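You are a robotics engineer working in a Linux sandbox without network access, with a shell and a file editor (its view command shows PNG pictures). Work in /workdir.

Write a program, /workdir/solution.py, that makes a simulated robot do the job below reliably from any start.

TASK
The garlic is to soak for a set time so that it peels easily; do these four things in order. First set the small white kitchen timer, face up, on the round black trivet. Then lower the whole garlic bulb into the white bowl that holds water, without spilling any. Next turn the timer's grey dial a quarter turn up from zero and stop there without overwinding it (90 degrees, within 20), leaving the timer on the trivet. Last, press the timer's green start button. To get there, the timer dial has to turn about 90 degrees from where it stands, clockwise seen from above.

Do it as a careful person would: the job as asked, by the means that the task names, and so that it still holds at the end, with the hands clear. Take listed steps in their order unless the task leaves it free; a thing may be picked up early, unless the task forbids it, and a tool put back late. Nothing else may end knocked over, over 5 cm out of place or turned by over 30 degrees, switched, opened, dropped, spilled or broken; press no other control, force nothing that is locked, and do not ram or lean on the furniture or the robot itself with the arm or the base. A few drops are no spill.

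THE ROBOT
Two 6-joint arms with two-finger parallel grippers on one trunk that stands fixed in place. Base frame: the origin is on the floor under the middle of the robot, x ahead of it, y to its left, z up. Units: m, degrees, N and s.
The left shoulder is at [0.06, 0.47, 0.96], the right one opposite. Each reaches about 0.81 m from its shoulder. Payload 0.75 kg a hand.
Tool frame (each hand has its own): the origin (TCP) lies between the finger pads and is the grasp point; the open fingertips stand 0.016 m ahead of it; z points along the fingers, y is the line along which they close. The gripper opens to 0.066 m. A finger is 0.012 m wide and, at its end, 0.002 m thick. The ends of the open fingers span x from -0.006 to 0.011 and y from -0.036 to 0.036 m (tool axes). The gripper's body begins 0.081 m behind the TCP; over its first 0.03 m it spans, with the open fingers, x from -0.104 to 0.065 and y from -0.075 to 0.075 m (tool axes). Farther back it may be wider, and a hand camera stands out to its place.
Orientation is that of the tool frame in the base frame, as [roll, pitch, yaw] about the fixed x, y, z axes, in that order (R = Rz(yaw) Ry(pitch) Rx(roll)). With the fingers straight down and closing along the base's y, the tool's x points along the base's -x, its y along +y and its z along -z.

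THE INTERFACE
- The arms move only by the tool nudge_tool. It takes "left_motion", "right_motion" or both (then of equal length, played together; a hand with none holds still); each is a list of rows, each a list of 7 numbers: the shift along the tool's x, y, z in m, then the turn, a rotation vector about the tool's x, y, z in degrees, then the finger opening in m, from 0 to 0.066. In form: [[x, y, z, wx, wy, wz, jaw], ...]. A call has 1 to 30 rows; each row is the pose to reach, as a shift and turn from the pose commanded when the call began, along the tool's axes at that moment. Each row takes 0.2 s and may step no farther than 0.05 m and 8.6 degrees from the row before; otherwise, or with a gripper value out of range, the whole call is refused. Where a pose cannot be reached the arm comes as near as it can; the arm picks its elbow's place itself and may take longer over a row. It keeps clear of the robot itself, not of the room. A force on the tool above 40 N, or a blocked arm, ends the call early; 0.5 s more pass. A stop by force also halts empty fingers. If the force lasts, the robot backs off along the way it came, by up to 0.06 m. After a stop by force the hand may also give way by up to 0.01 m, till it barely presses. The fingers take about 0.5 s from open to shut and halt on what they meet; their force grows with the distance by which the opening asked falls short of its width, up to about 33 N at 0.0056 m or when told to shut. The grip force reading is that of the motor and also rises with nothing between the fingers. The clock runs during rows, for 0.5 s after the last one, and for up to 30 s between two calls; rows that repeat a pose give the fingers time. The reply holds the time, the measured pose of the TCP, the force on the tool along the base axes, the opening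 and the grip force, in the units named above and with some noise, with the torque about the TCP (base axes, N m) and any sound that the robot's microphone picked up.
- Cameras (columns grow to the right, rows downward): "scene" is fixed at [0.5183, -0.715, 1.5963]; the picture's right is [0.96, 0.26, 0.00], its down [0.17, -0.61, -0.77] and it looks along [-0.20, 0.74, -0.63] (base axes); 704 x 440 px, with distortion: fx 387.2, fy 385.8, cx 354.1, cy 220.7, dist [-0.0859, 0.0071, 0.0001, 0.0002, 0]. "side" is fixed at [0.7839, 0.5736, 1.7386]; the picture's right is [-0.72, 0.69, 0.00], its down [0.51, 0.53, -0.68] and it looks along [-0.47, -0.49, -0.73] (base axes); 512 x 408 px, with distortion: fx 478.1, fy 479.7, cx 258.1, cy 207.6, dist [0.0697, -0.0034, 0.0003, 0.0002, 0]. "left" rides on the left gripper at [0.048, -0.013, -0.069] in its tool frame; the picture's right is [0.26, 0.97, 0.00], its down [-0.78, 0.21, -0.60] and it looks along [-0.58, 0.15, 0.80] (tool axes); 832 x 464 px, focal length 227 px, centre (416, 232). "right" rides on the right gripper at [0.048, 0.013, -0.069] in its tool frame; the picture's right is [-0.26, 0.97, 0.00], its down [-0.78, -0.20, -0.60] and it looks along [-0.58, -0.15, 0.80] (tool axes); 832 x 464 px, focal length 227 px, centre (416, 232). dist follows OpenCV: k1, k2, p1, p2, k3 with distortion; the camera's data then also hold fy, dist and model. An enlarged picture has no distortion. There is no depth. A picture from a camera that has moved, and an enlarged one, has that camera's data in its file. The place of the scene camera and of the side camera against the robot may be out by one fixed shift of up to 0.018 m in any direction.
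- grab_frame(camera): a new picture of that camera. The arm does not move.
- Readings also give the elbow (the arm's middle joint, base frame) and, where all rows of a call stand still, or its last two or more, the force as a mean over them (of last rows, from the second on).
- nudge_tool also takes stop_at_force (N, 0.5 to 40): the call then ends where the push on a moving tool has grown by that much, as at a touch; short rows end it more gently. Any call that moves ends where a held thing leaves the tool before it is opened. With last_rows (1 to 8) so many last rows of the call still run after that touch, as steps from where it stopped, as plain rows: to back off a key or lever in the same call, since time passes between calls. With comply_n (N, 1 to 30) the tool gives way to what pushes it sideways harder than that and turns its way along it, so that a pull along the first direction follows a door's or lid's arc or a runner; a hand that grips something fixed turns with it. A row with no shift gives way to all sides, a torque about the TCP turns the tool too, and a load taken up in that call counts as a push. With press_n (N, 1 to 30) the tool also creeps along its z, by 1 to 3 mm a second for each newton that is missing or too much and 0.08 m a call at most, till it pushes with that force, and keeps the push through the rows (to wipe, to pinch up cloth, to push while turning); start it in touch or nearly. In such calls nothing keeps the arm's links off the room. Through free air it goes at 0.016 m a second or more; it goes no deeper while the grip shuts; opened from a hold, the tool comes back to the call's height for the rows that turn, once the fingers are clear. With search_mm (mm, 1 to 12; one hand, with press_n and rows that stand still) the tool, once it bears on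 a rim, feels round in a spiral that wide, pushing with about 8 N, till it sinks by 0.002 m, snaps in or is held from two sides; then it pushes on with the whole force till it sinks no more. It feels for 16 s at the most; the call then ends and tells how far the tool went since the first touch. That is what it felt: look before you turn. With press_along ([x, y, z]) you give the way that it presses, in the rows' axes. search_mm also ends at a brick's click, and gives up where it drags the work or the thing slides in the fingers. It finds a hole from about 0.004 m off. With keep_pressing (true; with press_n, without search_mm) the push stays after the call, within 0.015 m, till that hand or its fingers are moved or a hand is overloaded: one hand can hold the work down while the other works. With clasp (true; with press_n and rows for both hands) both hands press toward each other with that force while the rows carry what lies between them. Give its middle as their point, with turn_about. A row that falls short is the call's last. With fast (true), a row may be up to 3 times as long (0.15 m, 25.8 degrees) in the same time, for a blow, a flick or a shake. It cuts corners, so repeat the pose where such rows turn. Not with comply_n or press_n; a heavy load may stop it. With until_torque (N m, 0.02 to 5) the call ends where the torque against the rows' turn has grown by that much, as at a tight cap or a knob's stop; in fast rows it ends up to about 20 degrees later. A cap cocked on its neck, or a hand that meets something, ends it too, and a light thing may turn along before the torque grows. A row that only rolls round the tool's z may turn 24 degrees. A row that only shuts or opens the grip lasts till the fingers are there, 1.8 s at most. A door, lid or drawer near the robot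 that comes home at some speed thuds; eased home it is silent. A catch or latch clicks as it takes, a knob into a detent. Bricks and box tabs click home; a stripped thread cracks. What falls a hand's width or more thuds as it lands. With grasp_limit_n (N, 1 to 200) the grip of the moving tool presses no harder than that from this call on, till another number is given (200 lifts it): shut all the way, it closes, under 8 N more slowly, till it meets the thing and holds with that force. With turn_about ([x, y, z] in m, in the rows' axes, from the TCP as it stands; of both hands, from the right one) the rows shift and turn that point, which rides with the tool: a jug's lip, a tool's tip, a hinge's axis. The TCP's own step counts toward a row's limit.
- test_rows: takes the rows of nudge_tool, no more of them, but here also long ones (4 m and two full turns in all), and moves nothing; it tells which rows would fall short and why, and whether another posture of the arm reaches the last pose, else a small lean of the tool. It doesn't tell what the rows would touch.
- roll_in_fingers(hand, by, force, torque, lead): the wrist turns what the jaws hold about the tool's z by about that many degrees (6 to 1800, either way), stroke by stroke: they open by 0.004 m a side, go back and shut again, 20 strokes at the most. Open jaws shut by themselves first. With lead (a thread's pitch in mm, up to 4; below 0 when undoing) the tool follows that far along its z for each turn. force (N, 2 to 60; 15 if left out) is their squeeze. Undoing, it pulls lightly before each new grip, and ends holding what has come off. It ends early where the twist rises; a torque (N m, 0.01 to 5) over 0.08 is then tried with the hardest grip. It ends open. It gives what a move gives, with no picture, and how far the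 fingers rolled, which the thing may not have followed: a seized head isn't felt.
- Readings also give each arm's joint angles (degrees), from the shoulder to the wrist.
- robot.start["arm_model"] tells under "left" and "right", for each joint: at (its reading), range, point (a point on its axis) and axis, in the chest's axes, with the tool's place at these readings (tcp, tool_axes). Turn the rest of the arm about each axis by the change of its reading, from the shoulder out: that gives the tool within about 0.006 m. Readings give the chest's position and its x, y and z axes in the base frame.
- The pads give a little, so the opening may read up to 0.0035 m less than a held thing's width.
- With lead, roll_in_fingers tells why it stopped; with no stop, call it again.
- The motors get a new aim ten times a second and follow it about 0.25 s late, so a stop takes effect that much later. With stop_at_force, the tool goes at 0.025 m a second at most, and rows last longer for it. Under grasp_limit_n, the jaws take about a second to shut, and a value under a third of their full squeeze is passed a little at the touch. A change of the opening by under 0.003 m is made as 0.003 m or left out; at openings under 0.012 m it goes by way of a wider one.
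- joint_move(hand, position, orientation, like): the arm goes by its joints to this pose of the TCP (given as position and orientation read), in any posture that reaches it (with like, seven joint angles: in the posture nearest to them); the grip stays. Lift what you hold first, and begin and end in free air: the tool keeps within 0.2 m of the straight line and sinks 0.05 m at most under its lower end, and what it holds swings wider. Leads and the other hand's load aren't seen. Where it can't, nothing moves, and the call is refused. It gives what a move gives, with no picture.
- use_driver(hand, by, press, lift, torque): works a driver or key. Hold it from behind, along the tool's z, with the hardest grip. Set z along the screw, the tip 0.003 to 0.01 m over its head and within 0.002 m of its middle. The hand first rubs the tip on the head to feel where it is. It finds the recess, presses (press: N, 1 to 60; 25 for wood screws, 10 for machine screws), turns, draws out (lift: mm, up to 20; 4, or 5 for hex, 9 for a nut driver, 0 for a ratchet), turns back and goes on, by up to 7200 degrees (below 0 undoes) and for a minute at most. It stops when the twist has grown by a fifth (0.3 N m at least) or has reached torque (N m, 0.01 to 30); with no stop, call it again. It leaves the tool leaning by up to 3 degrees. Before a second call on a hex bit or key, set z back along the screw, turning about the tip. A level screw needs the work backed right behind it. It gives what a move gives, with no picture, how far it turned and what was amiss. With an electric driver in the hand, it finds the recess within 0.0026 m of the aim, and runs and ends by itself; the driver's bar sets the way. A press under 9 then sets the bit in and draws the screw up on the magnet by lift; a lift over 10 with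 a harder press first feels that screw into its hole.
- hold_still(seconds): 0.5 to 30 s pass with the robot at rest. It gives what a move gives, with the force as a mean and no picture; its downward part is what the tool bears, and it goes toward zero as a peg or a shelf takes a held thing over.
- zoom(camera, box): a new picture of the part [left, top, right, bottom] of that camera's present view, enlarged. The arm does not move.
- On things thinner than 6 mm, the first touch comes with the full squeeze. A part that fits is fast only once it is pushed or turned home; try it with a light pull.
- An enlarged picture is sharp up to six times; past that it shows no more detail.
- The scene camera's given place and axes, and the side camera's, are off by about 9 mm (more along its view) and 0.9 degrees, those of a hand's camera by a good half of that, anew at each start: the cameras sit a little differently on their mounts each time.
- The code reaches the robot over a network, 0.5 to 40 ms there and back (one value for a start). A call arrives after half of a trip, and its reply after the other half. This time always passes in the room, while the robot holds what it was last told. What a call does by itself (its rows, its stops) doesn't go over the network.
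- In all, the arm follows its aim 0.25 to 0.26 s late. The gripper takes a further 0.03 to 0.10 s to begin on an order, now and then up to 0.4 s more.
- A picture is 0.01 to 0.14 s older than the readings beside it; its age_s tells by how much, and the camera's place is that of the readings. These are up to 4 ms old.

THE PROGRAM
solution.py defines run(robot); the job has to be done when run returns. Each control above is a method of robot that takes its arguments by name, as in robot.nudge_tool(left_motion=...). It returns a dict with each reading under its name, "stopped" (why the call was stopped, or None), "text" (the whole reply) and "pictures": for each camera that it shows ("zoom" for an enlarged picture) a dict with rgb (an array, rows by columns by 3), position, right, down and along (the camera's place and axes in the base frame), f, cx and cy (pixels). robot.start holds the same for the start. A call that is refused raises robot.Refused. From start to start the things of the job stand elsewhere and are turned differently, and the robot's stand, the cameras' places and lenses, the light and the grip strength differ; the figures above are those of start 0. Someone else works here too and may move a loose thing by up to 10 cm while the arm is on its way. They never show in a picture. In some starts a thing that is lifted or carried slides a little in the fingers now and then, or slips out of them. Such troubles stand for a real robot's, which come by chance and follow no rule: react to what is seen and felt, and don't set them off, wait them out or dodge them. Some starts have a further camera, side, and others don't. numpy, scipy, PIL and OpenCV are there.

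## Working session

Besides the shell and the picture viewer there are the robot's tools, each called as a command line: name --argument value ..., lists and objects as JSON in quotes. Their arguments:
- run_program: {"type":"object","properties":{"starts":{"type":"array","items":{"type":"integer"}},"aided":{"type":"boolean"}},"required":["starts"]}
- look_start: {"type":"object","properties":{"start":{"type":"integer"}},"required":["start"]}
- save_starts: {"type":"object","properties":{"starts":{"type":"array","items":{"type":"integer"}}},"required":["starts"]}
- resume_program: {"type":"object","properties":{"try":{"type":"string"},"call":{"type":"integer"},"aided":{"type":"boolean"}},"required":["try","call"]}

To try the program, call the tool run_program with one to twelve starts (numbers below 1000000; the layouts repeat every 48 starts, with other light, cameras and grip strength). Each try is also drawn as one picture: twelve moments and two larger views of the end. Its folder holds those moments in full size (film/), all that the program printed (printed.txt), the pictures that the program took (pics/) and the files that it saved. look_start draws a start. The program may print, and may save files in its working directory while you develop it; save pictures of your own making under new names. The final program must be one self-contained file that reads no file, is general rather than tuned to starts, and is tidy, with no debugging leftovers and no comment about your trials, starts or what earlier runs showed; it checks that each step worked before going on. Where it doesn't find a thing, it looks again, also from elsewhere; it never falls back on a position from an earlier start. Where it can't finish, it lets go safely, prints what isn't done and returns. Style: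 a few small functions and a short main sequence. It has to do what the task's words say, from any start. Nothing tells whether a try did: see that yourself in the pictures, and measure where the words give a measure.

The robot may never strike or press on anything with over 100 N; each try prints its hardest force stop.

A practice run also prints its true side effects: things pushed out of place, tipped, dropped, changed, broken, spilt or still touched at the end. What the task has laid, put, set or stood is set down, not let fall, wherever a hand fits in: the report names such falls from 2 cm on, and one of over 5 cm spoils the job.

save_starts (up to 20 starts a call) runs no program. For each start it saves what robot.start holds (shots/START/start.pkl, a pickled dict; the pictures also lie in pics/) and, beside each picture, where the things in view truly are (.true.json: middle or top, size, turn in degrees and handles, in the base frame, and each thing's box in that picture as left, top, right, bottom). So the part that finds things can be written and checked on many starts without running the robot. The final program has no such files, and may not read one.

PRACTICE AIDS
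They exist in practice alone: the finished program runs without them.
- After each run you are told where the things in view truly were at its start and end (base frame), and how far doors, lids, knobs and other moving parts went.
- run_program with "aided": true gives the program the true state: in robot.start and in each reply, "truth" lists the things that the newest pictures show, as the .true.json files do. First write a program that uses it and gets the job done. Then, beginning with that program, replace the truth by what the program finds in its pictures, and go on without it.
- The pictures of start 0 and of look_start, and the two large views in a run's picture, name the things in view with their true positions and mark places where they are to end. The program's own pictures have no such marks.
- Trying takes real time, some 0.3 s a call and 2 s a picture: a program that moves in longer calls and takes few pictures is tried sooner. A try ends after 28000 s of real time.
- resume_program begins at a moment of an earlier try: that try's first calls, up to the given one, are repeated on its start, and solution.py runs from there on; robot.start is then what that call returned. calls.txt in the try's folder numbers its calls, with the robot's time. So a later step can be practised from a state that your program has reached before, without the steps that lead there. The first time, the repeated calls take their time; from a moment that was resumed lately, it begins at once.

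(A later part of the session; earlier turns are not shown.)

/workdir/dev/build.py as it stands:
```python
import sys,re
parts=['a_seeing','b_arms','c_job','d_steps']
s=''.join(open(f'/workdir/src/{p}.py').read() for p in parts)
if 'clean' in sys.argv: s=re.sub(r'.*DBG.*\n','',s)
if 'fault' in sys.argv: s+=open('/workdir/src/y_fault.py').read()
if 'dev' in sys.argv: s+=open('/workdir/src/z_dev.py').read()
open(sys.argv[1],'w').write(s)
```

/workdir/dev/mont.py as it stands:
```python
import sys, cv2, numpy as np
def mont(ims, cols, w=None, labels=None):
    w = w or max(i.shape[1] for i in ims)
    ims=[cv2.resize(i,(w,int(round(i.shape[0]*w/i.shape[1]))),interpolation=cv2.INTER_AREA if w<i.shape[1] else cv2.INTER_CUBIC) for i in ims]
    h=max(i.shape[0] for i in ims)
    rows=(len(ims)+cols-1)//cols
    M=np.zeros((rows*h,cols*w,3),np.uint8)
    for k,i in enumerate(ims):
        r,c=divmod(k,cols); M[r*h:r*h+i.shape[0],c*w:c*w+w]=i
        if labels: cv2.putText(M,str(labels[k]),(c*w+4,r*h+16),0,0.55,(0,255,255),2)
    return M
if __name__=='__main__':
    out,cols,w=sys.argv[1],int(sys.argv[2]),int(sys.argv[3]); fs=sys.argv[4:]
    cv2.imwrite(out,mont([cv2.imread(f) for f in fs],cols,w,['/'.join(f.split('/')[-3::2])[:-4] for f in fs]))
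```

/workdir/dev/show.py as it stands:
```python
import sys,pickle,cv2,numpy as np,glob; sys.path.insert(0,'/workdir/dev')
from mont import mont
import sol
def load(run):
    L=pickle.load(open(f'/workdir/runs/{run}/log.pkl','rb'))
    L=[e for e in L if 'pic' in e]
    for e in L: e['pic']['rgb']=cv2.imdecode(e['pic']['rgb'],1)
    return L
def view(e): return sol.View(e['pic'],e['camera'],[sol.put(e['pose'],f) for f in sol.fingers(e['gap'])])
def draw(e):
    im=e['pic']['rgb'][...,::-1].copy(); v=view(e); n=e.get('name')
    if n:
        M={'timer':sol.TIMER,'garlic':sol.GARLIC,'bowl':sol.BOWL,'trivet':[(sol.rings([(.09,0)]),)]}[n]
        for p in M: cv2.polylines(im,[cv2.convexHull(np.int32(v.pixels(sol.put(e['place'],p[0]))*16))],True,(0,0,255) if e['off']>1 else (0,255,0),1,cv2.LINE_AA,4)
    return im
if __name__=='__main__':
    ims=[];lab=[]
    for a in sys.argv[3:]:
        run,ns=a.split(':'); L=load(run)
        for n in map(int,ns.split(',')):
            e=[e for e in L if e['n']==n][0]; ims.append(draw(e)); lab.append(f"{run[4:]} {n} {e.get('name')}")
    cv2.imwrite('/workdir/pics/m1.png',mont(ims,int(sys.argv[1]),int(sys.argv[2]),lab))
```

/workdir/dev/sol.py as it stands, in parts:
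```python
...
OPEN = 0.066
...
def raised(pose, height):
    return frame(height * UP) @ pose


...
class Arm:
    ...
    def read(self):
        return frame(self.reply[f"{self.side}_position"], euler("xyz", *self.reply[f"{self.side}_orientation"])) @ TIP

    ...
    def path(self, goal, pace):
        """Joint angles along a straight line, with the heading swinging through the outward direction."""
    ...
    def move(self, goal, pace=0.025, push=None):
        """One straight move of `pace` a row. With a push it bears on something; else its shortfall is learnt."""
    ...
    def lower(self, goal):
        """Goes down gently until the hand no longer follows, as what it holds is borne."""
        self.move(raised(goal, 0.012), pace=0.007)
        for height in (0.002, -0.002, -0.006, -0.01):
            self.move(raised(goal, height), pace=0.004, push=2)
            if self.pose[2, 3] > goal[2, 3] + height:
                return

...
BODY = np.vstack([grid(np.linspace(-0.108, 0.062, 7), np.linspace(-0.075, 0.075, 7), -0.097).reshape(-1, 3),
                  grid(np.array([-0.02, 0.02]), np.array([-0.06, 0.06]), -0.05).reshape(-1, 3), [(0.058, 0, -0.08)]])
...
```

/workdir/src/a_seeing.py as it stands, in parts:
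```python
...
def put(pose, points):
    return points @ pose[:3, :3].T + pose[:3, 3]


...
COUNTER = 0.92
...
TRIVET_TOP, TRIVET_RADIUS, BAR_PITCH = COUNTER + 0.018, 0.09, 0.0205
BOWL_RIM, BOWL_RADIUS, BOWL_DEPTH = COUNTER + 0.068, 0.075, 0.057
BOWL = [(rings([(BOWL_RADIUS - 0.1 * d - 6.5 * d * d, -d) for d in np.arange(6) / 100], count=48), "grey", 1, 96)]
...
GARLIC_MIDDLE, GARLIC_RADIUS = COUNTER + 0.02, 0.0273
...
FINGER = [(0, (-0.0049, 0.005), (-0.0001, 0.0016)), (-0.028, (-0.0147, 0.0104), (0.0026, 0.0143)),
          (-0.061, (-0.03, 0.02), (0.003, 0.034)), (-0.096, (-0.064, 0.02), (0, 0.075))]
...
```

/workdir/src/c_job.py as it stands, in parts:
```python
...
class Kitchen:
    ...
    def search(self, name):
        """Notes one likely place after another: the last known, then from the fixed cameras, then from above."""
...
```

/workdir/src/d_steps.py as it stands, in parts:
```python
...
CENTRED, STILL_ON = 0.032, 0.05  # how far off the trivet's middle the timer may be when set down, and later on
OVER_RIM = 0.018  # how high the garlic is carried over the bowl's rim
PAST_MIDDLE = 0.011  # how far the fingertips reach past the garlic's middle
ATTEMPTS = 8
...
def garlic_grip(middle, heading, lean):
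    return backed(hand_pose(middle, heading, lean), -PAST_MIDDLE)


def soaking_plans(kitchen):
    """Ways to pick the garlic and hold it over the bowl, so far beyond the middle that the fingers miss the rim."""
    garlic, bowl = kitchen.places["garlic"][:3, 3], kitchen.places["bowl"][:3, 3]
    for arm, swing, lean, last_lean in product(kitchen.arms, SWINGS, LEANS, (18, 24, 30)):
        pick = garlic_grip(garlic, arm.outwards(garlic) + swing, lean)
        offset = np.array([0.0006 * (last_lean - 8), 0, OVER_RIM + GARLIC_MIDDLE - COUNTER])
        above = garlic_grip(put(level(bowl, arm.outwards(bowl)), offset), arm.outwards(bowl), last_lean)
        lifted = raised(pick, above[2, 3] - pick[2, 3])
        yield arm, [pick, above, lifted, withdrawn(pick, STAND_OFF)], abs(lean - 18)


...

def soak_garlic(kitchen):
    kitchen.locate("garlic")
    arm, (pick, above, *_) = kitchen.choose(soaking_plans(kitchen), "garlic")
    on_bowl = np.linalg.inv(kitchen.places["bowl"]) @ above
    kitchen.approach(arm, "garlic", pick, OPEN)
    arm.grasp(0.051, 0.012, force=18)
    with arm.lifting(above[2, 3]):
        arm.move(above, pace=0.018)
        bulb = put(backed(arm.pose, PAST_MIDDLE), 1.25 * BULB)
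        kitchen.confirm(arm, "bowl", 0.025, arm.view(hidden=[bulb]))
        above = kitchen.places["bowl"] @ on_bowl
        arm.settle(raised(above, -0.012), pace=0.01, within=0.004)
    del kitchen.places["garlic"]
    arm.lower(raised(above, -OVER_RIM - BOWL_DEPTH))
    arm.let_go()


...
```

```bash
cd /workdir && python3 dev/show.py 2 700 021_start52:59,71 021_start53:59,71 2>&1 | tail -3; grep -n "bowl" runs/021_start53/trace.txt | cut -c1-120
```

```text
    e=[e for e in L if e['n']==n][0]; ims.append(draw(e)); lab.append(f"{run[4:]} {n} {e.get('name')}")
      ~~~~~~~~~~~~~~~~~~~~~~~~~~~^^^
IndexError: list index out of range
4:spot bowl [554 270 988] tilt 0.0 true-err [-11.6  39.4]
10:  8 l look bowl off 53.0 [566 230 991] tilt 0.2 true-err [-0.2 -1. ] wr [3.1 3.8 1.2] [[0.84, 0.32], [0.89, 1.0]]
12: 10 l look bowl off 2.5 [563 230 995] tilt 0.2 true-err [-2.7 -1.2] wr [3.1 3.9 1.6] [[1.0, 1.0]]
48: 44 l look bowl off 0.2 [563 230 994] tilt 0.1 true-err [-2.6 -1.3] wr [3.1 3.9 1.7] [[1.0, 1.0]]
65: 61 l look bowl off 0.8 [564 229 996] tilt 0.2 true-err [-2.2 -2. ] wr [3.  3.9 2.1] [[0.23, 1.0]]
75: 71 l look bowl off 3.2 [561 230 995] tilt 0.0 true-err [-3.1 -0.7] wr [3.  3.9 2.1] [[1.0, 1.0]]
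```

```bash
cd /workdir && cp -r src src_old3 && grep -n "BOWL_DEPTH\|OVER_RIM" src/*.py && python3 - <<'E'
import re
p='/workdir/src/a_seeing.py'; s=open(p).read()
s=s.replace("BOWL_RIM, BOWL_RADIUS, BOWL_DEPTH = COUNTER + 0.068, 0.075, 0.057","BOWL_RIM, BOWL_RADIUS = COUNTER + 0.068, 0.075")
open(p,'w').write(s)
p='/workdir/src/d_steps.py'; s=open(p).read()
s=s.replace("OVER_RIM = 0.018  # how high the garlic is carried over the bowl's rim\n",
"CARRIED, AFLOAT = 0.038, -0.029  # heights of the garlic's middle over the bowl's rim\n")
s=s.replace("offset = np.array([0.0006 * (last_lean - 8), 0, OVER_RIM + GARLIC_MIDDLE - COUNTER])","offset = np.array([0.0006 * (last_lean - 12), 0, CARRIED])")
s=s.replace("""def soak_garlic(kitchen):
""","""def soak_garlic(kitchen):
    \"\"\"Lowers the bulb until it floats; any deeper, and the opening fingers would wedge in the bowl.\"\"\"
""")
s=s.replace("    arm.lower(raised(above, -OVER_RIM - BOWL_DEPTH))\n","    arm.move(raised(above, AFLOAT - CARRIED), pace=0.005)\n")
open(p,'w').write(s)
E
python3 dev/build.py dev/sol.py && cat > dev/t30.py <<'E'
import sys; sys.path.insert(0,'/workdir/dev')
from sol import *
# clearance of open fingers / body from the bowl's inner wall at release
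def inner(d): return BOWL_RADIUS-0.004-0.1*d-6.5*d*d
for lean in (18,24,30):
  for k in (8,12,16,20):
    for dz in (0,-0.006):
        pose=garlic_grip(np.array([0.0006*(lean-k),0,AFLOAT+dz]),0,lean)
        pts=[]
        for (z0,x0,y0),(z1,x1,y1) in zip(FINGER,FINGER[1:]):
            for t in np.linspace(0,1,20):
                for i in (0,1):
                    for j in (0,1):
                        pts.append((x0[i]+(x1[i]-x0[i])*t, OPEN/2+y0[j]+(y1[j]-y0[j])*t, z0+(z1-z0)*t))
        P=put(pose,np.array(pts)); m=P[:,2]<0
        c=inner(-P[m,2])-np.hypot(P[m,0],P[m,1])
        B=put(pose,BODY)
        print(lean,k,dz,'clear',round(c.min()*1000,1),'body z',round(B[:,2].min()*1000), 'tip', (pose[:3,3]*1000).round())
E
python3 dev/t30.py
```

```text
src/a_seeing.py:77:BOWL_RIM, BOWL_RADIUS, BOWL_DEPTH = COUNTER + 0.068, 0.075, 0.057
src/d_steps.py:9:OVER_RIM = 0.018  # how high the garlic is carried over the bowl's rim
src/d_steps.py:97:        offset = np.array([0.0006 * (last_lean - 8), 0, OVER_RIM + GARLIC_MIDDLE - COUNTER])
src/d_steps.py:122:    arm.lower(raised(above, -OVER_RIM - BOWL_DEPTH))
18 8 0 clear 10.1 body z 2 tip [  9.   0. -39.]
18 8 -0.006 clear 4.8 body z -4 tip [  9.   0. -45.]
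18 12 0 clear 9.3 body z 2 tip [  7.   0. -39.]
18 12 -0.006 clear 3.9 body z -4 tip [  7.   0. -45.]
18 16 0 clear 8.4 body z 2 tip [  5.   0. -39.]
18 16 -0.006 clear 2.9 body z -4 tip [  5.   0. -45.]
18 20 0 clear 7.4 body z 2 tip [  2.   0. -39.]
18 20 -0.006 clear 1.9 body z -4 tip [  2.   0. -45.]
24 8 0 clear 7.6 body z -2 tip [ 14.   0. -39.]
24 8 -0.006 clear 0.8 body z -8 tip [ 14.   0. -45.]
24 12 0 clear 6.8 body z -2 tip [ 12.   0. -39.]
24 12 -0.006 clear -0.2 body z -8 tip [ 12.   0. -45.]
24 16 0 clear 5.9 body z -2 tip [  9.   0. -39.]
24 16 -0.006 clear -1.2 body z -8 tip [  9.   0. -45.]
24 20 0 clear 4.9 body z -2 tip [  7.   0. -39.]
24 20 -0.006 clear -2.3 body z -8 tip [  7.   0. -45.]
30 8 0 clear 3.7 body z -5 tip [ 19.   0. -39.]
30 8 -0.006 clear -4.4 body z -11 tip [ 19.   0. -45.]
30 12 0 clear 2.8 body z -5 tip [ 16.   0. -39.]
30 12 -0.006 clear -5.4 body z -11 tip [ 16.   0. -45.]
30 16 0 clear 1.8 body z -5 tip [ 14.   0. -39.]
30 16 -0.006 clear -6.4 body z -11 tip [ 14.   0. -45.]
30 20 0 clear 0.8 body z -5 tip [ 11.   0. -39.]
30 20 -0.006 clear -7.6 body z -11 tip [ 11.   0. -45.]
```

```bash
cd /workdir && cat > dev/t30.py <<'E'
import sys; sys.path.insert(0,'/workdir/dev')
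from sol import *
def inner(d): return BOWL_RADIUS-0.004-0.1*d-6.5*d*d
pts=[]
for (z0,x0,y0),(z1,x1,y1) in zip(FINGER,FINGER[1:]):
    for t in np.linspace(0,1,40):
        for i in (0,1):
            for j in (0,1):
                pts.append((x0[i]+(x1[i]-x0[i])*t, OPEN/2+y0[j]+(y1[j]-y0[j])*t, z0+(z1-z0)*t))
for H in (-0.029,-0.026,-0.023):
  for lean in (0,6,12,18,24,30):
    out=[]
    for off in (-0.004,0,0.004,0.008,0.012,0.016,0.02):
        pose=garlic_grip(np.array([off,0,H]),0,lean)
        P=put(pose,np.array(pts)); m=P[:,2]<0
        c=inner(-P[m,2])-np.hypot(P[m,0],P[m,1])
        out.append(round(c.min()*1000,1))
    print(H,lean,out)
E
python3 dev/t30.py; for f in runs/01[5-9]*/trace.txt runs/02*/trace.txt; do echo $f $(grep -B3 "grip 6[0-9] ->" $f | grep -E "move \[[0-9 ]+ 9[345][0-9]\]" | tail -1 | cut -c1-70) $(grep -A1 -E "grip 0 -> 5[0-9]\." $f | tail -1| cut -c1-45); done
```

```text
-0.029 0 [np.float64(13.8), np.float64(13.0), np.float64(11.5), np.float64(9.7), np.float64(7.8), np.float64(5.7), np.float64(3.4)]
-0.029 6 [np.float64(11.6), np.float64(12.9), np.float64(14.0), np.float64(12.8), np.float64(11.0), np.float64(9.0), np.float64(6.9)]
-0.029 12 [np.float64(9.2), np.float64(10.7), np.float64(12.0), np.float64(13.0), np.float64(13.0), np.float64(11.2), np.float64(9.1)]
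-0.029 18 [np.float64(5.3), np.float64(7.0), np.float64(8.6), np.float64(9.9), np.float64(10.9), np.float64(11.7), np.float64(11.6)]
-0.029 24 [np.float64(1.0), np.float64(3.0), np.float64(4.7), np.float64(6.2), np.float64(7.6), np.float64(8.7), np.float64(9.5)]
-0.029 30 [np.float64(-4.3), np.float64(-2.2), np.float64(-0.3), np.float64(1.5), np.float64(3.1), np.float64(4.5), np.float64(5.7)]
-0.026 0 [np.float64(15.9), np.float64(15.4), np.float64(13.9), np.float64(12.2), np.float64(10.3), np.float64(8.2), np.float64(5.9)]
-0.026 6 [np.float64(13.9), np.float64(15.2), np.float64(16.1), np.float64(14.6), np.float64(12.8), np.float64(10.8), np.float64(8.7)]
-0.026 12 [np.float64(11.7), np.float64(13.2), np.float64(14.4), np.float64(15.3), np.float64(15.1), np.float64(13.3), np.float64(11.2)]
-0.026 18 [np.float64(8.6), np.float64(10.3), np.float64(11.7), np.float64(12.9), np.float64(13.9), np.float64(14.5), np.float64(13.1)]
-0.026 24 [np.float64(4.6), np.float64(6.5), np.float64(8.1), np.float64(9.6), np.float64(10.8), np.float64(11.7), np.float64(12.4)]
-0.026 30 [np.float64(-1.2), np.float64(0.9), np.float64(2.8), np.float64(4.5), np.float64(6.0), np.float64(7.3), np.float64(8.3)]
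-0.023 0 [np.float64(17.7), np.float64(17.2), np.float64(15.8), np.float64(14.1), np.float64(12.2), np.float64(10.1), np.float64(7.9)]
-0.023 6 [np.float64(16.3), np.float64(17.5), np.float64(17.9), np.float64(16.4), np.float64(14.6), np.float64(12.6), np.float64(10.5)]
-0.023 12 [np.float64(14.2), np.float64(15.6), np.float64(16.8), np.float64(17.6), np.float64(16.8), np.float64(14.9), np.float64(12.9)]
-0.023 18 [np.float64(11.3), np.float64(12.9), np.float64(14.3), np.float64(15.4), np.float64(16.2), np.float64(16.6), np.float64(14.6)]
-0.023 24 [np.float64(7.5), np.float64(9.3), np.float64(10.9), np.float64(12.2), np.float64(13.3), np.float64(14.2), np.float64(14.8)]
-0.023 30 [np.float64(2.6), np.float64(4.6), np.float64(6.4), np.float64(8.0), np.float64(9.4), np.float64(10.6), np.float64(11.5)]
runs/015_start10/trace.txt 69 l move [580 330 940] sw-0 ln24 err [-0.2 -0.1 -1.3] 0.2 F [-3. 1. 63 l move [ 476 155 1013] sw-0 ln16 err [ 1
runs/015_start15/trace.txt 53 l move [401 332 943] sw1 ln18 err [-0.2 0.1 -0.4] 0.1 F [ 3. -0. 47 l move [ 350 202 1017] sw-30 ln8 err [-0
runs/015_start17/trace.txt 55 l move [407 540 943] sw0 ln18 err [-0.2 0. -0.3] 0.0 F [3. 0. 8. 49 l move [ 465 314 1016] sw0 ln16 err [-1.
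runs/015_start3/trace.txt 52 l move [415 305 942] sw0 ln18 err [-0. 0.2 -0.8] 0.4 F [-2. 0. 46 l move [ 450 154 1015] sw-0 ln16 err [-1
runs/015_start33/trace.txt 68 l move [465 326 940] sw-0 ln18 err [ 0. 0.3 -1.7] 0.2 F [ 4. -3. 62 l move [ 408 171 1011] sw-0 ln16 err [-4
runs/015_start4/trace.txt 57 l move [516 314 942] sw0 ln18 err [ 0.3 -0.1 -0.1] 0.1 F [-1. 0. 51 l move [ 652 85 1017] sw1 ln51 err [-3.
runs/015_start5/trace.txt 52 l move [582 220 951] sw-0 ln30 err [-0.2 0. -0.4] 0.0 F [0. 1. 5 46 l move [ 535 8 1021] sw-1 ln52 err [-2
runs/015_start6/trace.txt 53 l move [639 281 942] sw-0 ln30 err [ 0.2 -0.6 0.1] 0.2 F [ 4. -1. 47 l move [ 517 117 1015] sw-0 ln24 err [-3
runs/016_start11/trace.txt 65 l move [542 310 941] sw-1 ln18 err [-0.6 -0. -0.2] 0.3 F [20. -4. 58 l move [ 557 82 1014] sw-0 ln40 err [-1
runs/016_start12/trace.txt 66 l move [476 296 933] sw-1 ln18 err [0.1 0.2 1.9] 0.4 F [16. -6. -1 58 l move [ 371 116 1013] sw-0 ln16 err [-0
runs/016_start13/trace.txt 61 l move [427 278 934] sw0 ln18 err [ 0.2 -0.1 0. ] 0.1 F [-6. 3. 53 l move [ 367 71 1015] sw0 ln16 err [ 0.
runs/016_start2/trace.txt 129 r move [348 26 958] sw0 ln28 err [0.3 0.4 3.5] 0.3 F [ 0. -4. 8. 78 l move [ 420 190 1015] sw0 ln16 err [-1.
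runs/016_start7/trace.txt 70 l move [489 328 935] sw0 ln19 err [ 0. -0.2 0. ] 0.2 F [ 5. -1. 61 l move [ 437 163 1018] sw0 ln16 err [-0.
runs/016_start8/trace.txt 62 l move [456 298 931] sw-0 ln18 err [ 0.3 -0. -0.2] 0.2 F [ 6. -3. 53 l move [ 465 118 1016] sw0 ln20 err [-0.
runs/017_start14/trace.txt 99 l move [484 309 935] sw0 ln19 err [-0. -0. 0.1] 0.1 F [12. -5. 90 l move [ 477 183 1018] sw-30 ln12 err [
runs/017_start16/trace.txt 111 l move [415 351 938] sw1 ln18 err [0.1 0. 0. ] 0.0 F [-2. 0. 6. 103 l move [ 465 227 1019] sw-14 ln12 err [0
runs/017_start18/trace.txt 101 l move [513 324 934] sw-0 ln18 err [ 0.1 -0.1 0.1] 0.0 F [-4. 2. 93 l move [ 479 175 1015] sw15 ln16 err [-1
runs/017_start19/trace.txt 68 l move [452 161 952] sw-0 ln16 err [-0.2 0.1 1.9] 0.4 F [ 1. -3. 75 l move [ 456 158 1015] sw0 ln16 err [-2.
runs/018_start19/trace.txt 106 l move [428 353 945] sw0 ln18 err [-0.1 -0.2 -0.1] 0.3 F [-6. 3. 100 l move [ 511 148 1015] sw15 ln24 err [-0
runs/018_start20/trace.txt 102 l move [454 307 938] sw1 ln19 err [ 1. -0.4 0. ] 0.3 F [ 2. -1. 94 l move [ 509 176 1016] sw0 ln16 err [-0.
runs/018_start21/trace.txt 97 l move [458 361 940] sw0 ln18 err [ 0.2 -0.1 0. ] 0.1 F [ 0. 1. 90 l move [ 497 167 1018] sw-0 ln21 err [-1
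runs/018_start22/trace.txt 103 l move [463 331 934] sw-0 ln18 err [0.1 0.1 0.1] 0.1 F [-4. 1. 6 94 l move [ 416 181 1015] sw14 ln16 err [-1
runs/019_start0/trace.txt 66 l move [527 359 934] sw-0 ln18 err [ 0. -0. 0.1] 0.3 F [-12. 57 l move [ 510 117 1015] sw-0 ln28 err [-0
runs/019_start23/trace.txt 69 l move [425 254 933] sw0 ln18 err [-0.2 -0.2 -0. ] 0.1 F [ 8. -4. 61 l move [ 511 90 1014] sw0 ln24 err [-0.
runs/019_start25/trace.txt 109 l move [448 5 959] sw1 ln36 err [-0. 0.5 1.2] 0.3 F [ 7. -8. 53 l move [ 432 125 1011] sw0 ln16 err [-1.
runs/019_start26/trace.txt 81 l move [430 321 932] sw-0 ln18 err [ 0. -0.1 -0.1] 0.0 F [ 3. -1. 72 l move [ 412 52 1016] sw0 ln24 err [-1.
runs/019_start27/trace.txt 73 l move [445 346 935] sw-0 ln18 err [ 0.3 -0.2 0. ] 0.2 F [ 5. -1. 65 l move [ 358 195 1017] sw0 ln16 err [-0.
runs/019_start28/trace.txt 75 l move [505 239 941] sw-0 ln18 err [ 0.9 -0.5 0.1] 0.3 F [-3. 2. 67 l move [ 511 40 1017] sw15 ln40 err [-0
runs/019_start29/trace.txt 63 l move [480 248 932] sw-0 ln18 err [ 0.2 -0.1 0. ] 0.1 F [ 8. -4. 54 l move [ 409 58 1016] sw0 ln20 err [-1.
runs/019_start9/trace.txt 63 l move [526 317 932] sw0 ln18 err [0.2 0.6 0.3] 0.4 F [ 2. -1. -4. 54 l move [ 528 81 1015] sw-0 ln35 err [-2
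runs/020_start30/trace.txt 59 l move [411 324 939] sw0 ln18 err [ 1. -0.4 -0.3] 0.3 F [ 4. -0. 51 l move [ 527 176 1016] sw0 ln24 err [1.1
runs/020_start31/trace.txt 66 l move [531 277 939] sw-0 ln18 err [-0.1 -0.2 0.3] 0.4 F [ 6. -4. 58 l move [ 540 131 1019] sw-15 ln20 err [-
runs/020_start32/trace.txt 65 l move [553 254 936] sw0 ln24 err [ 0. -0.1 0.1] 0.0 F [-1. -1. 57 l move [ 437 108 1016] sw0 ln16 err [-1.
runs/020_start34/trace.txt 67 l move [485 322 936] sw0 ln17 err [ 0. -0. 0.1] 0.1 F [-1. 0. 59 l move [ 453 163 1016] sw0 ln16 err [ 0.
runs/020_start35/trace.txt 80 l move [488 225 937] sw-0 ln17 err [0.3 0.9 0.2] 0.3 F [10. -4. -3 72 l move [ 382 66 1017] sw0 ln16 err [ 1.
runs/020_start53/trace.txt 136 l move [581 221 949] sw0 ln30 err [-0.1 0.3 0.1] 0.1 F [ 7. -3. 129 l move [ 532 4 1023] sw16 ln52 err [-1
runs/020_start58/trace.txt 61 l move [574 331 931] sw0 ln18 err [ 0.4 -0.3 -0.1] 0.2 F [-7. 3. 51 l move [ 476 153 1011] sw0 ln16 err [-0.
runs/020_start81/trace.txt 63 l move [463 323 931] sw0 ln18 err [ 0.1 -0.2 0.1] 0.4 F [-7. 1. 55 l move [ 407 170 1012] sw0 ln16 err [-1.
runs/021_start52/trace.txt 67 l move [517 316 930] sw0 ln18 err [-0. -0. 0.1] 0.1 F [-3. -1. 57 l move [ 652 86 1017] sw-0 ln51 err [-0
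runs/021_start53/trace.txt 67 l move [580 221 946] sw-0 ln30 err [-0.1 -0.1 0.2] 0.5 F [2. 0. 8 59 l move [ 536 9 1022] sw-0 ln52 err [-4
runs/021_start54/trace.txt 79 l move [638 279 937] sw0 ln29 err [-0. -0.1 0. ] 0.1 F [-2. 2. 71 l move [ 517 117 1016] sw-0 ln23 err [-0
runs/021_start69/trace.txt 62 l move [458 361 933] sw0 ln18 err [-0. 0.1 0. ] 0.4 F [-3. -0. 53 l move [ 521 107 1018] sw1 ln32 err [-2.
runs/021_start73/trace.txt 122 l move [450 5 958] sw1 ln36 err [ 0.6 -0.2 2.3] 0.3 F [ 3. -5. 66 l move [ 433 126 1012] sw-1 ln16 err [-0
runs/021_start79/trace.txt 64 l move [532 279 942] sw-1 ln18 err [0.2 0.9 2.7] 0.5 F [17. -5. 0 57 l move [ 539 136 1019] sw45 ln52 err [-0
```

```bash
cd /workdir && sed -i 's/CARRIED, AFLOAT = 0.038, -0.029/CARRIED, AFLOAT = 0.038, -0.026/; s/0.0006 \* (last_lean - 12)/0.0006 * (last_lean - 8)/' src/d_steps.py && sed -n 88,126p src/d_steps.py && python3 dev/build.py solution.py dev && tail -5 solution.py
```

```text
def garlic_grip(middle, heading, lean):
    return backed(hand_pose(middle, heading, lean), -PAST_MIDDLE)


def soaking_plans(kitchen):
    """Ways to pick the garlic and hold it over the bowl, so far beyond the middle that the fingers miss the rim."""
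    garlic, bowl = kitchen.places["garlic"][:3, 3], kitchen.places["bowl"][:3, 3]
    for arm, swing, lean, last_lean in product(kitchen.arms, SWINGS, LEANS, (18, 24, 30)):
        pick = garlic_grip(garlic, arm.outwards(garlic) + swing, lean)
        offset = np.array([0.0006 * (last_lean - 8), 0, CARRIED])
        above = garlic_grip(put(level(bowl, arm.outwards(bowl)), offset), arm.outwards(bowl), last_lean)
        lifted = raised(pick, above[2, 3] - pick[2, 3])
        yield arm, [pick, above, lifted, withdrawn(pick, STAND_OFF)], abs(lean - 18)


def garlic_in_bowl(kitchen):
    """Whether the garlic has gone from the counter and shows in the water."""
    arm = kitchen.locate("bowl")
    return "garlic" not in kitchen.places and holds_garlic(arm.last_view, kitchen.places["bowl"])


def soak_garlic(kitchen):
    """Lowers the bulb until it floats; any deeper, and the opening fingers would wedge in the bowl."""
    kitchen.locate("garlic")
    arm, (pick, above, *_) = kitchen.choose(soaking_plans(kitchen), "garlic")
    on_bowl = np.linalg.inv(kitchen.places["bowl"]) @ above
    kitchen.approach(arm, "garlic", pick, OPEN)
    arm.grasp(0.051, 0.012, force=18)
    with arm.lifting(above[2, 3]):
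        arm.move(above, pace=0.018)
        bulb = put(backed(arm.pose, PAST_MIDDLE), 1.25 * BULB)
        kitchen.confirm(arm, "bowl", 0.025, arm.view(hidden=[bulb]))
        above = kitchen.places["bowl"] @ on_bowl
        arm.settle(raised(above, -0.012), pace=0.01, within=0.004)
    del kitchen.places["garlic"]
    arm.move(raised(above, AFLOAT - CARRIED), pace=0.005)
    arm.let_go()


    try: _run(Spy(robot))
    except Exception: print(traceback.format_exc())
    sys.stdout.close(); sys.stdout = out
    print("\n".join(l.rstrip()[:110] for l in open("trace.txt") if re.match("Setback|Not|Trace|\\w*Error", l))[:700])
    pickle.dump(LOG, open("log.pkl", "wb"))
```

run_program --starts '[52,53,54,100,79,58]' --aided true

```text
start 52: the program ran to its end; ended at 142 s after 107 calls; force stops 0; side effects: none; picture: runs/022_start52/film.png
truly, at the start (base frame, m): kitchen timer middle [0.494, -0.347, 0.931], turned -124.0 degrees; trivet middle [0.505, -0.173, 0.929], turned 84.0 degrees; garlic bulb middle [0.648, 0.087, 0.946], turned -173.0 degrees; cereal bowl middle [0.507, 0.318, 0.954], turned -40.0 degrees; timer dial middle [0.487, -0.325, 0.948], turned to 0.0 degrees (shut 0.0, open 300.0); timer start button middle [0.466, -0.353, 0.945], slid to -0.0 (shut 0.0, open 0.002)
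truly, at the end (base frame, m): kitchen timer middle [0.511, -0.168, 0.949], turned -28.0 degrees; trivet middle [0.505, -0.173, 0.929], turned 84.0 degrees; garlic bulb middle [0.517, 0.313, 0.963], turned -158.0 degrees; cereal bowl middle [0.507, 0.318, 0.954], turned -40.0 degrees; timer dial middle [0.49, -0.177, 0.966], turned to 91.1 degrees (shut 0.0, open 300.0); timer start button middle [0.52, -0.195, 0.963], slid to -0.0 (shut 0.0, open 0.002)
truly, parts that move: timer dial turns from 0 (shut) to 300 (open) degrees: 0 at the start, 0 to 91.1 on the way, 91.1 at the end; timer start button slides from 0 (shut) to 2 (open) mm: -0 at the start, -0 to 2.5 on the way, -0 at the end; kitchen scale tare button slides from 0 (shut) to 2 (open) mm: -0 at the start, -0 to -0 on the way, -0 at the end; top drawer slides from 0 (shut) to 475 (open) mm: 0 at the start, 0 to 0 on the way, 0 at the end; second drawer slides from 0 (shut) to 475 (open) mm: 0 at the start, 0 to 0 on the way, 0 at the end

start 53: the program ran to its end; ended at 195 s after 150 calls; force stops 0; side effects: none; picture: runs/022_start53/film.png
truly, at the start (base frame, m): kitchen timer middle [0.643, -0.289, 0.931], turned -114.0 degrees; trivet middle [0.64, -0.13, 0.929], turned -90.0 degrees; garlic bulb middle [0.533, 0.014, 0.946], turned 58.0 degrees; cereal bowl middle [0.566, 0.231, 0.954], turned -178.0 degrees; timer dial middle [0.632, -0.269, 0.948], turned to 0.0 degrees (shut 0.0, open 300.0); timer start button middle [0.616, -0.3, 0.945], slid to -0.0 (shut 0.0, open 0.002)
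truly, at the end (base frame, m): kitchen timer middle [0.626, -0.138, 0.949], turned -21.0 degrees; trivet middle [0.64, -0.13, 0.929], turned -90.0 degrees; garlic bulb middle [0.579, 0.224, 0.963], turned 78.0 degrees; cereal bowl middle [0.566, 0.231, 0.954], turned -178.0 degrees; timer dial middle [0.606, -0.15, 0.966], turned to 88.4 degrees (shut 0.0, open 300.0); timer start button middle [0.638, -0.165, 0.963], slid to -0.0 (shut 0.0, open 0.002)
truly, parts that move: timer dial turns from 0 (shut) to 300 (open) degrees: 0 at the start, 0 to 89 on the way, 88.4 at the end; timer start button slides from 0 (shut) to 2 (open) mm: -0 at the start, -0 to 2.5 on the way, -0 at the end; top drawer slides from 0 (shut) to 475 (open) mm: 0 at the start, 0 to 0 on the way, 0 at the end
Setback: stopped in row 14 (right hand): the held thing left the tool; the commanded pose is now the measured

start 54: the program ran to its end; ended at 153 s after 105 calls; force stops 0; side effects: none; picture: runs/022_start54/film.png
truly, at the start (base frame, m): kitchen timer middle [0.637, -0.287, 0.931], turned 168.0 degrees; trivet middle [0.563, -0.044, 0.929], turned 67.0 degrees; garlic bulb middle [0.518, 0.117, 0.946], turned 2.0 degrees; cereal bowl middle [0.623, 0.284, 0.954], turned 18.0 degrees; timer dial middle [0.654, -0.272, 0.948], turned to 0.0 degrees (shut 0.0, open 300.0); timer start button middle [0.621, -0.263, 0.945], slid to -0.0 (shut 0.0, open 0.002)
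truly, at the end (base frame, m): kitchen timer middle [0.55, -0.064, 0.949], turned 78.0 degrees; trivet middle [0.561, -0.047, 0.929], turned 66.0 degrees; garlic bulb middle [0.64, 0.28, 0.963], turned 21.0 degrees; cereal bowl middle [0.623, 0.284, 0.954], turned 18.0 degrees; timer dial middle [0.564, -0.082, 0.966], turned to 88.5 degrees (shut 0.0, open 300.0); timer start button middle [0.574, -0.048, 0.963], slid to -0.0 (shut 0.0, open 0.002)
truly, parts that move: timer dial turns from 0 (shut) to 300 (open) degrees: 0 at the start, 0 to 88.5 on the way, 88.5 at the end; timer start button slides from 0 (shut) to 2 (open) mm: -0 at the start, -0 to 2.5 on the way, -0 at the end; kitchen scale tare button slides from 0 (shut) to 2 (open) mm: -0 at the start, -0 to -0 on the way, -0 at the end; left pan cupboard door turns from 0 (shut) to 108 (open) degrees: 0 at the start, 0 to 0 on the way, 0 at the end; top drawer slides from 0 (shut) to 475 (open) mm: 0 at the start, 0 to 0 on the way, 0 at the end

start 100: the program ran to its end; ended at 142 s after 105 calls; force stops 0; side effects: none; picture: runs/022_start100/film.png
truly, at the start (base frame, m): kitchen timer middle [0.494, -0.347, 0.931], turned -124.0 degrees; trivet middle [0.505, -0.173, 0.929], turned 84.0 degrees; garlic bulb middle [0.648, 0.087, 0.946], turned -173.0 degrees; cereal bowl middle [0.507, 0.318, 0.954], turned -40.0 degrees; timer dial middle [0.487, -0.325, 0.948], turned to 0.0 degrees (shut 0.0, open 300.0); timer start button middle [0.466, -0.353, 0.945], slid to -0.0 (shut 0.0, open 0.002)
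truly, at the end (base frame, m): kitchen timer middle [0.513, -0.175, 0.949], turned -30.0 degrees; trivet middle [0.505, -0.173, 0.929], turned 84.0 degrees; garlic bulb middle [0.514, 0.316, 0.963], turned -158.0 degrees; cereal bowl middle [0.507, 0.318, 0.954], turned -40.0 degrees; timer dial middle [0.492, -0.183, 0.966], turned to 88.7 degrees (shut 0.0, open 300.0); timer start button middle [0.521, -0.202, 0.963], slid to -0.0 (shut 0.0, open 0.002)
truly, parts that move: timer dial turns from 0 (shut) to 300 (open) degrees: 0 at the start, 0 to 88.7 on the way, 88.7 at the end; timer start button slides from 0 (shut) to 2 (open) mm: -0 at the start, -0 to 2.5 on the way, -0 at the end; kitchen scale tare button slides from 0 (shut) to 2 (open) mm: -0 at the start, -0 to -0 on the way, -0 at the end; top drawer slides from 0 (shut) to 475 (open) mm: 0 at the start, 0 to 0 on the way, 0 at the end; second drawer slides from 0 (shut) to 475 (open) mm: 0 at the start, 0 to 0 on the way, 0 at the end

start 79: the program ran to its end; ended at 166 s after 124 calls; force stops 0; side effects: none; picture: runs/022_start79/film.png
truly, at the start (base frame, m): kitchen timer middle [0.513, -0.257, 0.931], turned 0.0 degrees; trivet middle [0.518, -0.028, 0.929], turned 5.0 degrees; garlic bulb middle [0.538, 0.134, 0.946], turned 149.0 degrees; cereal bowl middle [0.524, 0.281, 0.954], turned 7.0 degrees; timer dial middle [0.499, -0.275, 0.948], turned to 0.0 degrees (shut 0.0, open 300.0); timer start button middle [0.534, -0.277, 0.945], slid to -0.0 (shut 0.0, open 0.002); lid middle [0.705, 0.37, 1.187], turned -120.0 degrees; jar lid middle [0.705, 0.525, 1.02], turned -130.0 degrees; sunflower oil bottle middle [0.705, 0.37, 1.056], turned -120.0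 degrees
truly, at the end (base frame, m): kitchen timer middle [0.507, -0.039, 0.949], turned -11.0 degrees; trivet middle [0.518, -0.029, 0.929], turned 4.0 degrees; garlic bulb middle [0.532, 0.276, 0.963], turned 176.0 degrees; cereal bowl middle [0.524, 0.281, 0.954], turned 7.0 degrees; timer dial middle [0.49, -0.054, 0.966], turned to 89.9 degrees (shut 0.0, open 300.0); timer start button middle [0.524, -0.062, 0.963], slid to -0.0 (shut 0.0, open 0.002); lid middle [0.705, 0.37, 1.187], turned -120.0 degrees; jar lid middle [0.705, 0.525, 1.02], turned -130.0 degrees; sunflower oil bottle middle [0.705, 0.37, 1.056], turned -120.0 degrees
truly, parts that move: timer dial turns from 0 (shut) to 300 (open) degrees: 0 at the start, 0 to 89.9 on the way, 89.9 at the end; timer start button slides from 0 (shut) to 2 (open) mm: -0 at the start, -0 to 2.5 on the way, -0 at the end; kitchen scale tare button slides from 0 (shut) to 2 (open) mm: -0 at the start, -0 to -0 on the way, -0 at the end; top drawer slides from 0 (shut) to 475 (open) mm: 0 at the start, 0 to 0 on the way, 0 at the end
Setback: stopped in row 9 (right hand): the held thing left the tool; the commanded pose is now the measured o

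start 58: the program ran to its end; ended at 184 s after 138 calls; force stops 0; side effects: none; picture: runs/022_start58/film.png
truly, at the start (base frame, m): kitchen timer middle [0.598, -0.213, 0.931], turned -82.0 degrees; trivet middle [0.555, 0.0, 0.929], turned -174.0 degrees; garlic bulb middle [0.474, 0.148, 0.946], turned -113.0 degrees; cereal bowl middle [0.566, 0.332, 0.954], turned -100.0 degrees; timer dial middle [0.578, -0.202, 0.948], turned to 0.0 degrees (shut 0.0, open 300.0); timer start button middle [0.581, -0.236, 0.945], slid to -0.0 (shut 0.0, open 0.002)
truly, at the end (base frame, m): kitchen timer middle [0.539, -0.01, 0.949], turned -10.0 degrees; trivet middle [0.554, -0.002, 0.929], turned -174.0 degrees; garlic bulb middle [0.574, 0.328, 0.963], turned -90.0 degrees; cereal bowl middle [0.566, 0.332, 0.954], turned -100.0 degrees; timer dial middle [0.522, -0.025, 0.966], turned to 88.8 degrees (shut 0.0, open 300.0); timer start button middle [0.556, -0.034, 0.963], slid to -0.0 (shut 0.0, open 0.002)
truly, parts that move: timer dial turns from 0 (shut) to 300 (open) degrees: 0 at the start, 0 to 88.8 on the way, 88.8 at the end; timer start button slides from 0 (shut) to 2 (open) mm: -0 at the start, -0 to 2.5 on the way, -0 at the end; kitchen scale tare button slides from 0 (shut) to 2 (open) mm: -0 at the start, -0 to -0 on the way, -0 at the end; left pan cupboard door turns from 0 (shut) to 108 (open) degrees: 0 at the start, 0 to 0 on the way, 0 at the end; top drawer slides from 0 (shut) to 475 (open) mm: 0 at the start, 0 to 0 on the way, 0 at the end
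Setback: the timer is not where it was.
```

```bash
cd /workdir && for s in 52 53 54 100 79 58; do echo == $s; grep -B2 -A1 -E "l grip 66 -> " runs/022_start$s/trace.txt | grep -A3 -E "move \[[0-9 ]+ 9[456][0-9]\]" | cut -c1-120 | tail -4; done; for s in 53 79; do echo == $s; grep -B8 -A8 Setback runs/022_start$s/trace.txt | cut -c1-150; done
```

```text
== 52
 58 l move [516 315 952] sw0 ln18 err [ 2.  -1.8  0.3] 0.3 F [1. 0. 6.] gap 54.5 s0.467 
 59 l move [518 313 952] sw0 ln18 err [-0.9  0.2 -1.5] 0.2 F [3. 0. 6.] gap 54.5 s0.467 0
 60 l grip 66 -> 66.0 0.0N
 61 l move [ 507  316 1024] sw1 ln18 err [-3.1  0.8 -3.6] 0.9 F [ 3. -0. -8.] gap 66.0 s0.491 
== 53
 81 l move [581 221 960] sw-0 ln30 err [ 0.9 -1.1  2.7] 0.2 F [ 3. -1.  6.] gap 55.0 s0.496 
 82 l move [581 220 963] sw-0 ln30 err [-0.2  0.  -0.5] 0.0 F [ 2. -0.  7.] gap 55.0 s0.496 0
 83 l grip 66 -> 65.9 0.0N
 84 l move [ 565  228 1031] sw-0 ln30 err [-0.7  0.3  0. ] 0.4 F [ 0. -0. -9.] gap 65.9 s0.510 
== 54
 55 l move [642 282 953] sw-1 ln29 err [-0.2  0.  -0.5] 0.0 F [ 4. -0.  6.] gap 54.6 s0.537 0
 56 l grip 66 -> 65.6 0.0N
 57 l move [ 624  287 1022] sw-1 ln30 err [-0.8 -0.7 -2.9] 0.4 F [ 1. -1. -9.] gap 65.6 s0.547 
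--
== 100
 55 l move [516 314 951] sw0 ln18 err [-0.6  1.8  0.5] 0.3 F [ 1. -0.  6.] gap 54.0 s0.463 
 56 l move [515 316 952] sw-0 ln18 err [-0.1  0.  -0.3] 0.0 F [1. 1. 6.] gap 54.0 s0.463 0
 57 l grip 66 -> 65.9 0.1N
 58 l move [ 504  319 1025] sw-0 ln18 err [-1.   0.3 -2.5] 0.4 F [ 2.  0. -8.] gap 65.9 s0.488 
== 79
 74 l move [532 276 955] sw-1 ln18 err [ 0.  -0.8 -0.1] 0.2 F [2. 0. 6.] gap 54.5 s0.483 
 75 l move [532 276 955] sw-1 ln18 err [-0.1  0.  -0.3] 0.0 F [1. 1. 6.] gap 54.5 s0.482 0
 76 l grip 66 -> 66.0 0.0N
 77 l move [ 522  280 1027] sw-1 ln18 err [ 0.  -0.7  2.7] 0.5 F [ 2. -2. -8.] gap 66.0 s0.507 
== 58
 54 l move [575 331 949] sw-0 ln18 err [-0.1  0.4  0.1] 0.2 F [4. 0. 7.] gap 55.1 s0.516 
 55 l move [574 332 949] sw-1 ln18 err [-0.2  0.  -0.3] 0.0 F [ 2. -1.  5.] gap 55.1 s0.515 0
 56 l grip 66 -> 66.1 0.0N
 57 l move [ 563  334 1021] sw-1 ln18 err [0.1 0.5 1.1] 0.1 F [ 0.  0. -8.] gap 66.1 s0.538 
== 53
 23 r grip 22 -> 22.6 0.1N
 24 r move [ 635 -266  959] sw-43 ln52 err [-0.4  0.2 -1.9] 0.3 F [-18. -11.   0.] gap 22.6 s0.515 
 25 r move [ 637 -267  954] sw-43 ln52 err [-0.7 -0.5 -0.6] 0.4 F [-15.  -8.   1.] gap 22.6 s0.515 
 26 r look timer off 0.1 [ 641 -284  943] tilt 0.5 yaw -114 true-err [-2.2  4.9] 0.2 wr [ 0.2  1.2 -3.4] []
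 27 r grip 0 -> 6.2 30.0N
 28 r move [ 638 -268  991] sw-43 ln52 err [-1.9 -1.   0.8] 0.5 F [ -1.  -0. -10.] gap 6.2 s0.524 
   !! 29 stopped in row 14 (right hand): the held thing left the tool; the commanded []
 29 r move [ 610 -144  991] sw39 ln52 err [ 15.4 -62.2  -1.9] 47.0 F [12.  5.  4.] gap 0.0 s0.482 
Setback: stopped in row 14 (right hand): the held thing left the tool; the commanded pose is now the measured one.
 30 r move [ 598 -217 1049] sw-1 ln52 err [-1.8 -0.5  8.8] 1.2 F [  2.   1. -10.] gap 0.0 s0.480 
 31 r grip 66 -> 65.9 0.1N
 32 r move [ 583 -303 1057] sw0 ln28 err [-0.  -0.4  1.4] 0.8 F [-21.  -6. -10.] gap 65.9 s0.531 
 33 r look timer off 45.8 [ 630 -240  957] tilt 20.4 yaw -91 true-err [ 0.5 -2.7] 0.4 wr [ 0.2  1.2 -3.4] []
 34 r move [ 566 -265 1066] sw0 ln32 err [-0.5  0.2  0.4] 0.3 F [22.  8.  8.] gap 65.9 s0.519 
 35 r look timer off 0.7 [ 629 -239  958] tilt 20.4 yaw -91 true-err [ 0.  -2.1] 0.4 wr [ 0.2  1.2 -3.4] []
 36 r look timer off 0.3 [ 629 -239  958] tilt 20.4 yaw -91 true-err [ 0.4 -2.1] 0.4 wr [ 0.2  1.2 -3.4] []
    dial 0.8 {'now': 0.5}
== 79
 19 r grip 22 -> 22.8 0.1N
 20 r move [ 499 -269  957] sw65 ln48 err [ 0.1 -0.2  1.1] 0.3 F [ 3. -2.  6.] gap 22.8 s0.459 
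 21 r move [ 499 -266  951] sw65 ln48 err [-0.5  1.  -0.6] 0.3 F [ 2. -0.  6.] gap 22.8 s0.457 
 22 r look timer off 0.2 [ 512 -256  941] tilt 0.3 yaw 0 true-err [-0.5  0.8] 0.1 wr [0.2 1.4 0.6] []
 23 r grip 0 -> 6.0 33.2N
 24 r move [ 499 -265  990] sw65 ln48 err [-0.3 -0.4  1.9] 0.7 F [  1.   1. -10.] gap 6.0 s0.469 
   !! 25 stopped in row 9 (right hand): the held thing left the tool; the commanded  []
 25 r move [493 -45 990] sw45 ln48 err [  4.5 -68.5   2.6] 0.5 F [-6. -4. -2.] gap 0.0 s0.506 
Setback: stopped in row 9 (right hand): the held thing left the tool; the commanded pose is now the measured one.
 26 r move [ 497 -141 1056] sw52 ln48 err [-2.3  0.6  9.9] 0.9 F [ 1.  2. -8.] gap 0.0 s0.522 
 27 r grip 66 -> 65.9 0.1N
 28 r move [ 480 -271 1065] sw0 ln16 err [-0.4  1.2  1. ] 0.5 F [-15.  -6.  -9.] gap 65.9 s0.509 
 29 r look timer off 90.0 [ 509 -166  944] tilt 0.2 yaw -1 true-err [-0.2  2.8] 0.0 wr [0.2 1.3 0.7] []
 30 r move [ 472 -191 1065] sw0 ln20 err [2.  0.2 1.3] 0.8 F [-13.  -9.  -7.] gap 65.9 s0.523 
 31 r look timer off 1.0 [ 509 -165  945] tilt 0.4 yaw -1 true-err [-0.4  3.8] 0.0 wr [0.2 1.3 0.7] []
 32 r look timer off 0.1 [ 509 -165  945] tilt 0.3 yaw -1 true-err [-0.4  3.7] -0.0 wr [0.2 1.3 0.7] []
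    dial 0.3 {'now': 0.3}
```

```bash
cd /workdir && python3 - <<'E'
import glob,re
for f in sorted(glob.glob('runs/01[5-9]*/trace.txt')+glob.glob('runs/02*/trace.txt')):
    L=open(f).read().split('\n'); out=[]
    for i,l in enumerate(L):
        m=re.search(r'grip 0 -> ([\d.]+) ([\d.]+)N',l)
        if m and 3<float(m[1])<35:
            nxt=L[i+1]
            if nxt.rstrip().endswith(' 9'): continue
            mv=[x for x in L[i+1:i+5] if ' move ' in x]
            ln=re.search(r'sw(-?\d+) ln(\d+)',mv[0])
            sw2=re.search(r'sw(-?\d+) ln(\d+)',mv[1])
            slip=any('left the tool' in x or 'lost its hold' in x for x in L[i+1:i+6])
            gaps=[re.search(r'gap ([\d.]+)',x)[1] for x in mv]
            out.append(f"ln{ln[2]} sw{ln[1]}>{sw2[1]} {m[2]}N {'/'.join(gaps[:3])}"+(' SLIP' if slip else ''))
    print(f[5:-10],' | '.join(out))
E
```

```text
015_start10 ln52 sw-20>43 29.3N 6.2/6.2/6.2 | ln56 sw-45>3 28.9N 6.2/6.2/6.2
015_start15 ln52 sw25>35 32.7N 6.1/6.1/6.1
015_start17 ln48 sw-30>-47 33.7N 29.1/29.1/29.1
015_start3 ln40 sw-41>39 27.6N 6.2/6.2/6.2
015_start33 ln52 sw63>66 32.7N 0.0/0.0 SLIP | ln48 sw66>-41 33.3N 6.0/6.0/6.0
015_start4 ln12 sw-55>26 26.1N 6.2/6.2/6.2
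015_start5 ln52 sw-43>38 23.9N 6.2/6.1/6.1
015_start6 ln56 sw61>-49 31.2N 6.0/6.0/6.0
016_start11 ln40 sw43>41 32.3N 6.1/6.1/6.1
016_start12 ln36 sw-1>43 25.6N 6.3/6.3/6.3
016_start13 ln16 sw-124>35 32.6N 6.3/6.3/6.3
016_start2 ln32 sw99>-13 30.3N 6.1/6.1/6.1
016_start7 ln32 sw18>35 28.9N 6.2/6.0/6.0
016_start8 ln36 sw-11>44 32.2N 5.9/5.9/5.9
017_start14 ln24 sw14>-56 26.8N 6.2/6.2/6.2 | ln36 sw33>-44 27.2N 29.2/29.2/29.2
017_start16 ln40 sw-47>-42 32.9N 6.1/6.1/6.1 | ln36 sw-27>-54 32.8N 29.0/29.0/29.0
017_start18 ln12 sw82>49 32.8N 6.2/6.2/6.2 | ln48 sw52>32 33.0N 6.2/6.2/6.2
017_start19 ln4 sw13>43 28.1N 6.3/6.3/6.3 | ln24 sw43>37 28.9N 6.3/6.3/6.3Traceback (most recent call last):
  File "<stdin>", line 14, in <module>
TypeError: 'NoneType' object is not subscriptable
```

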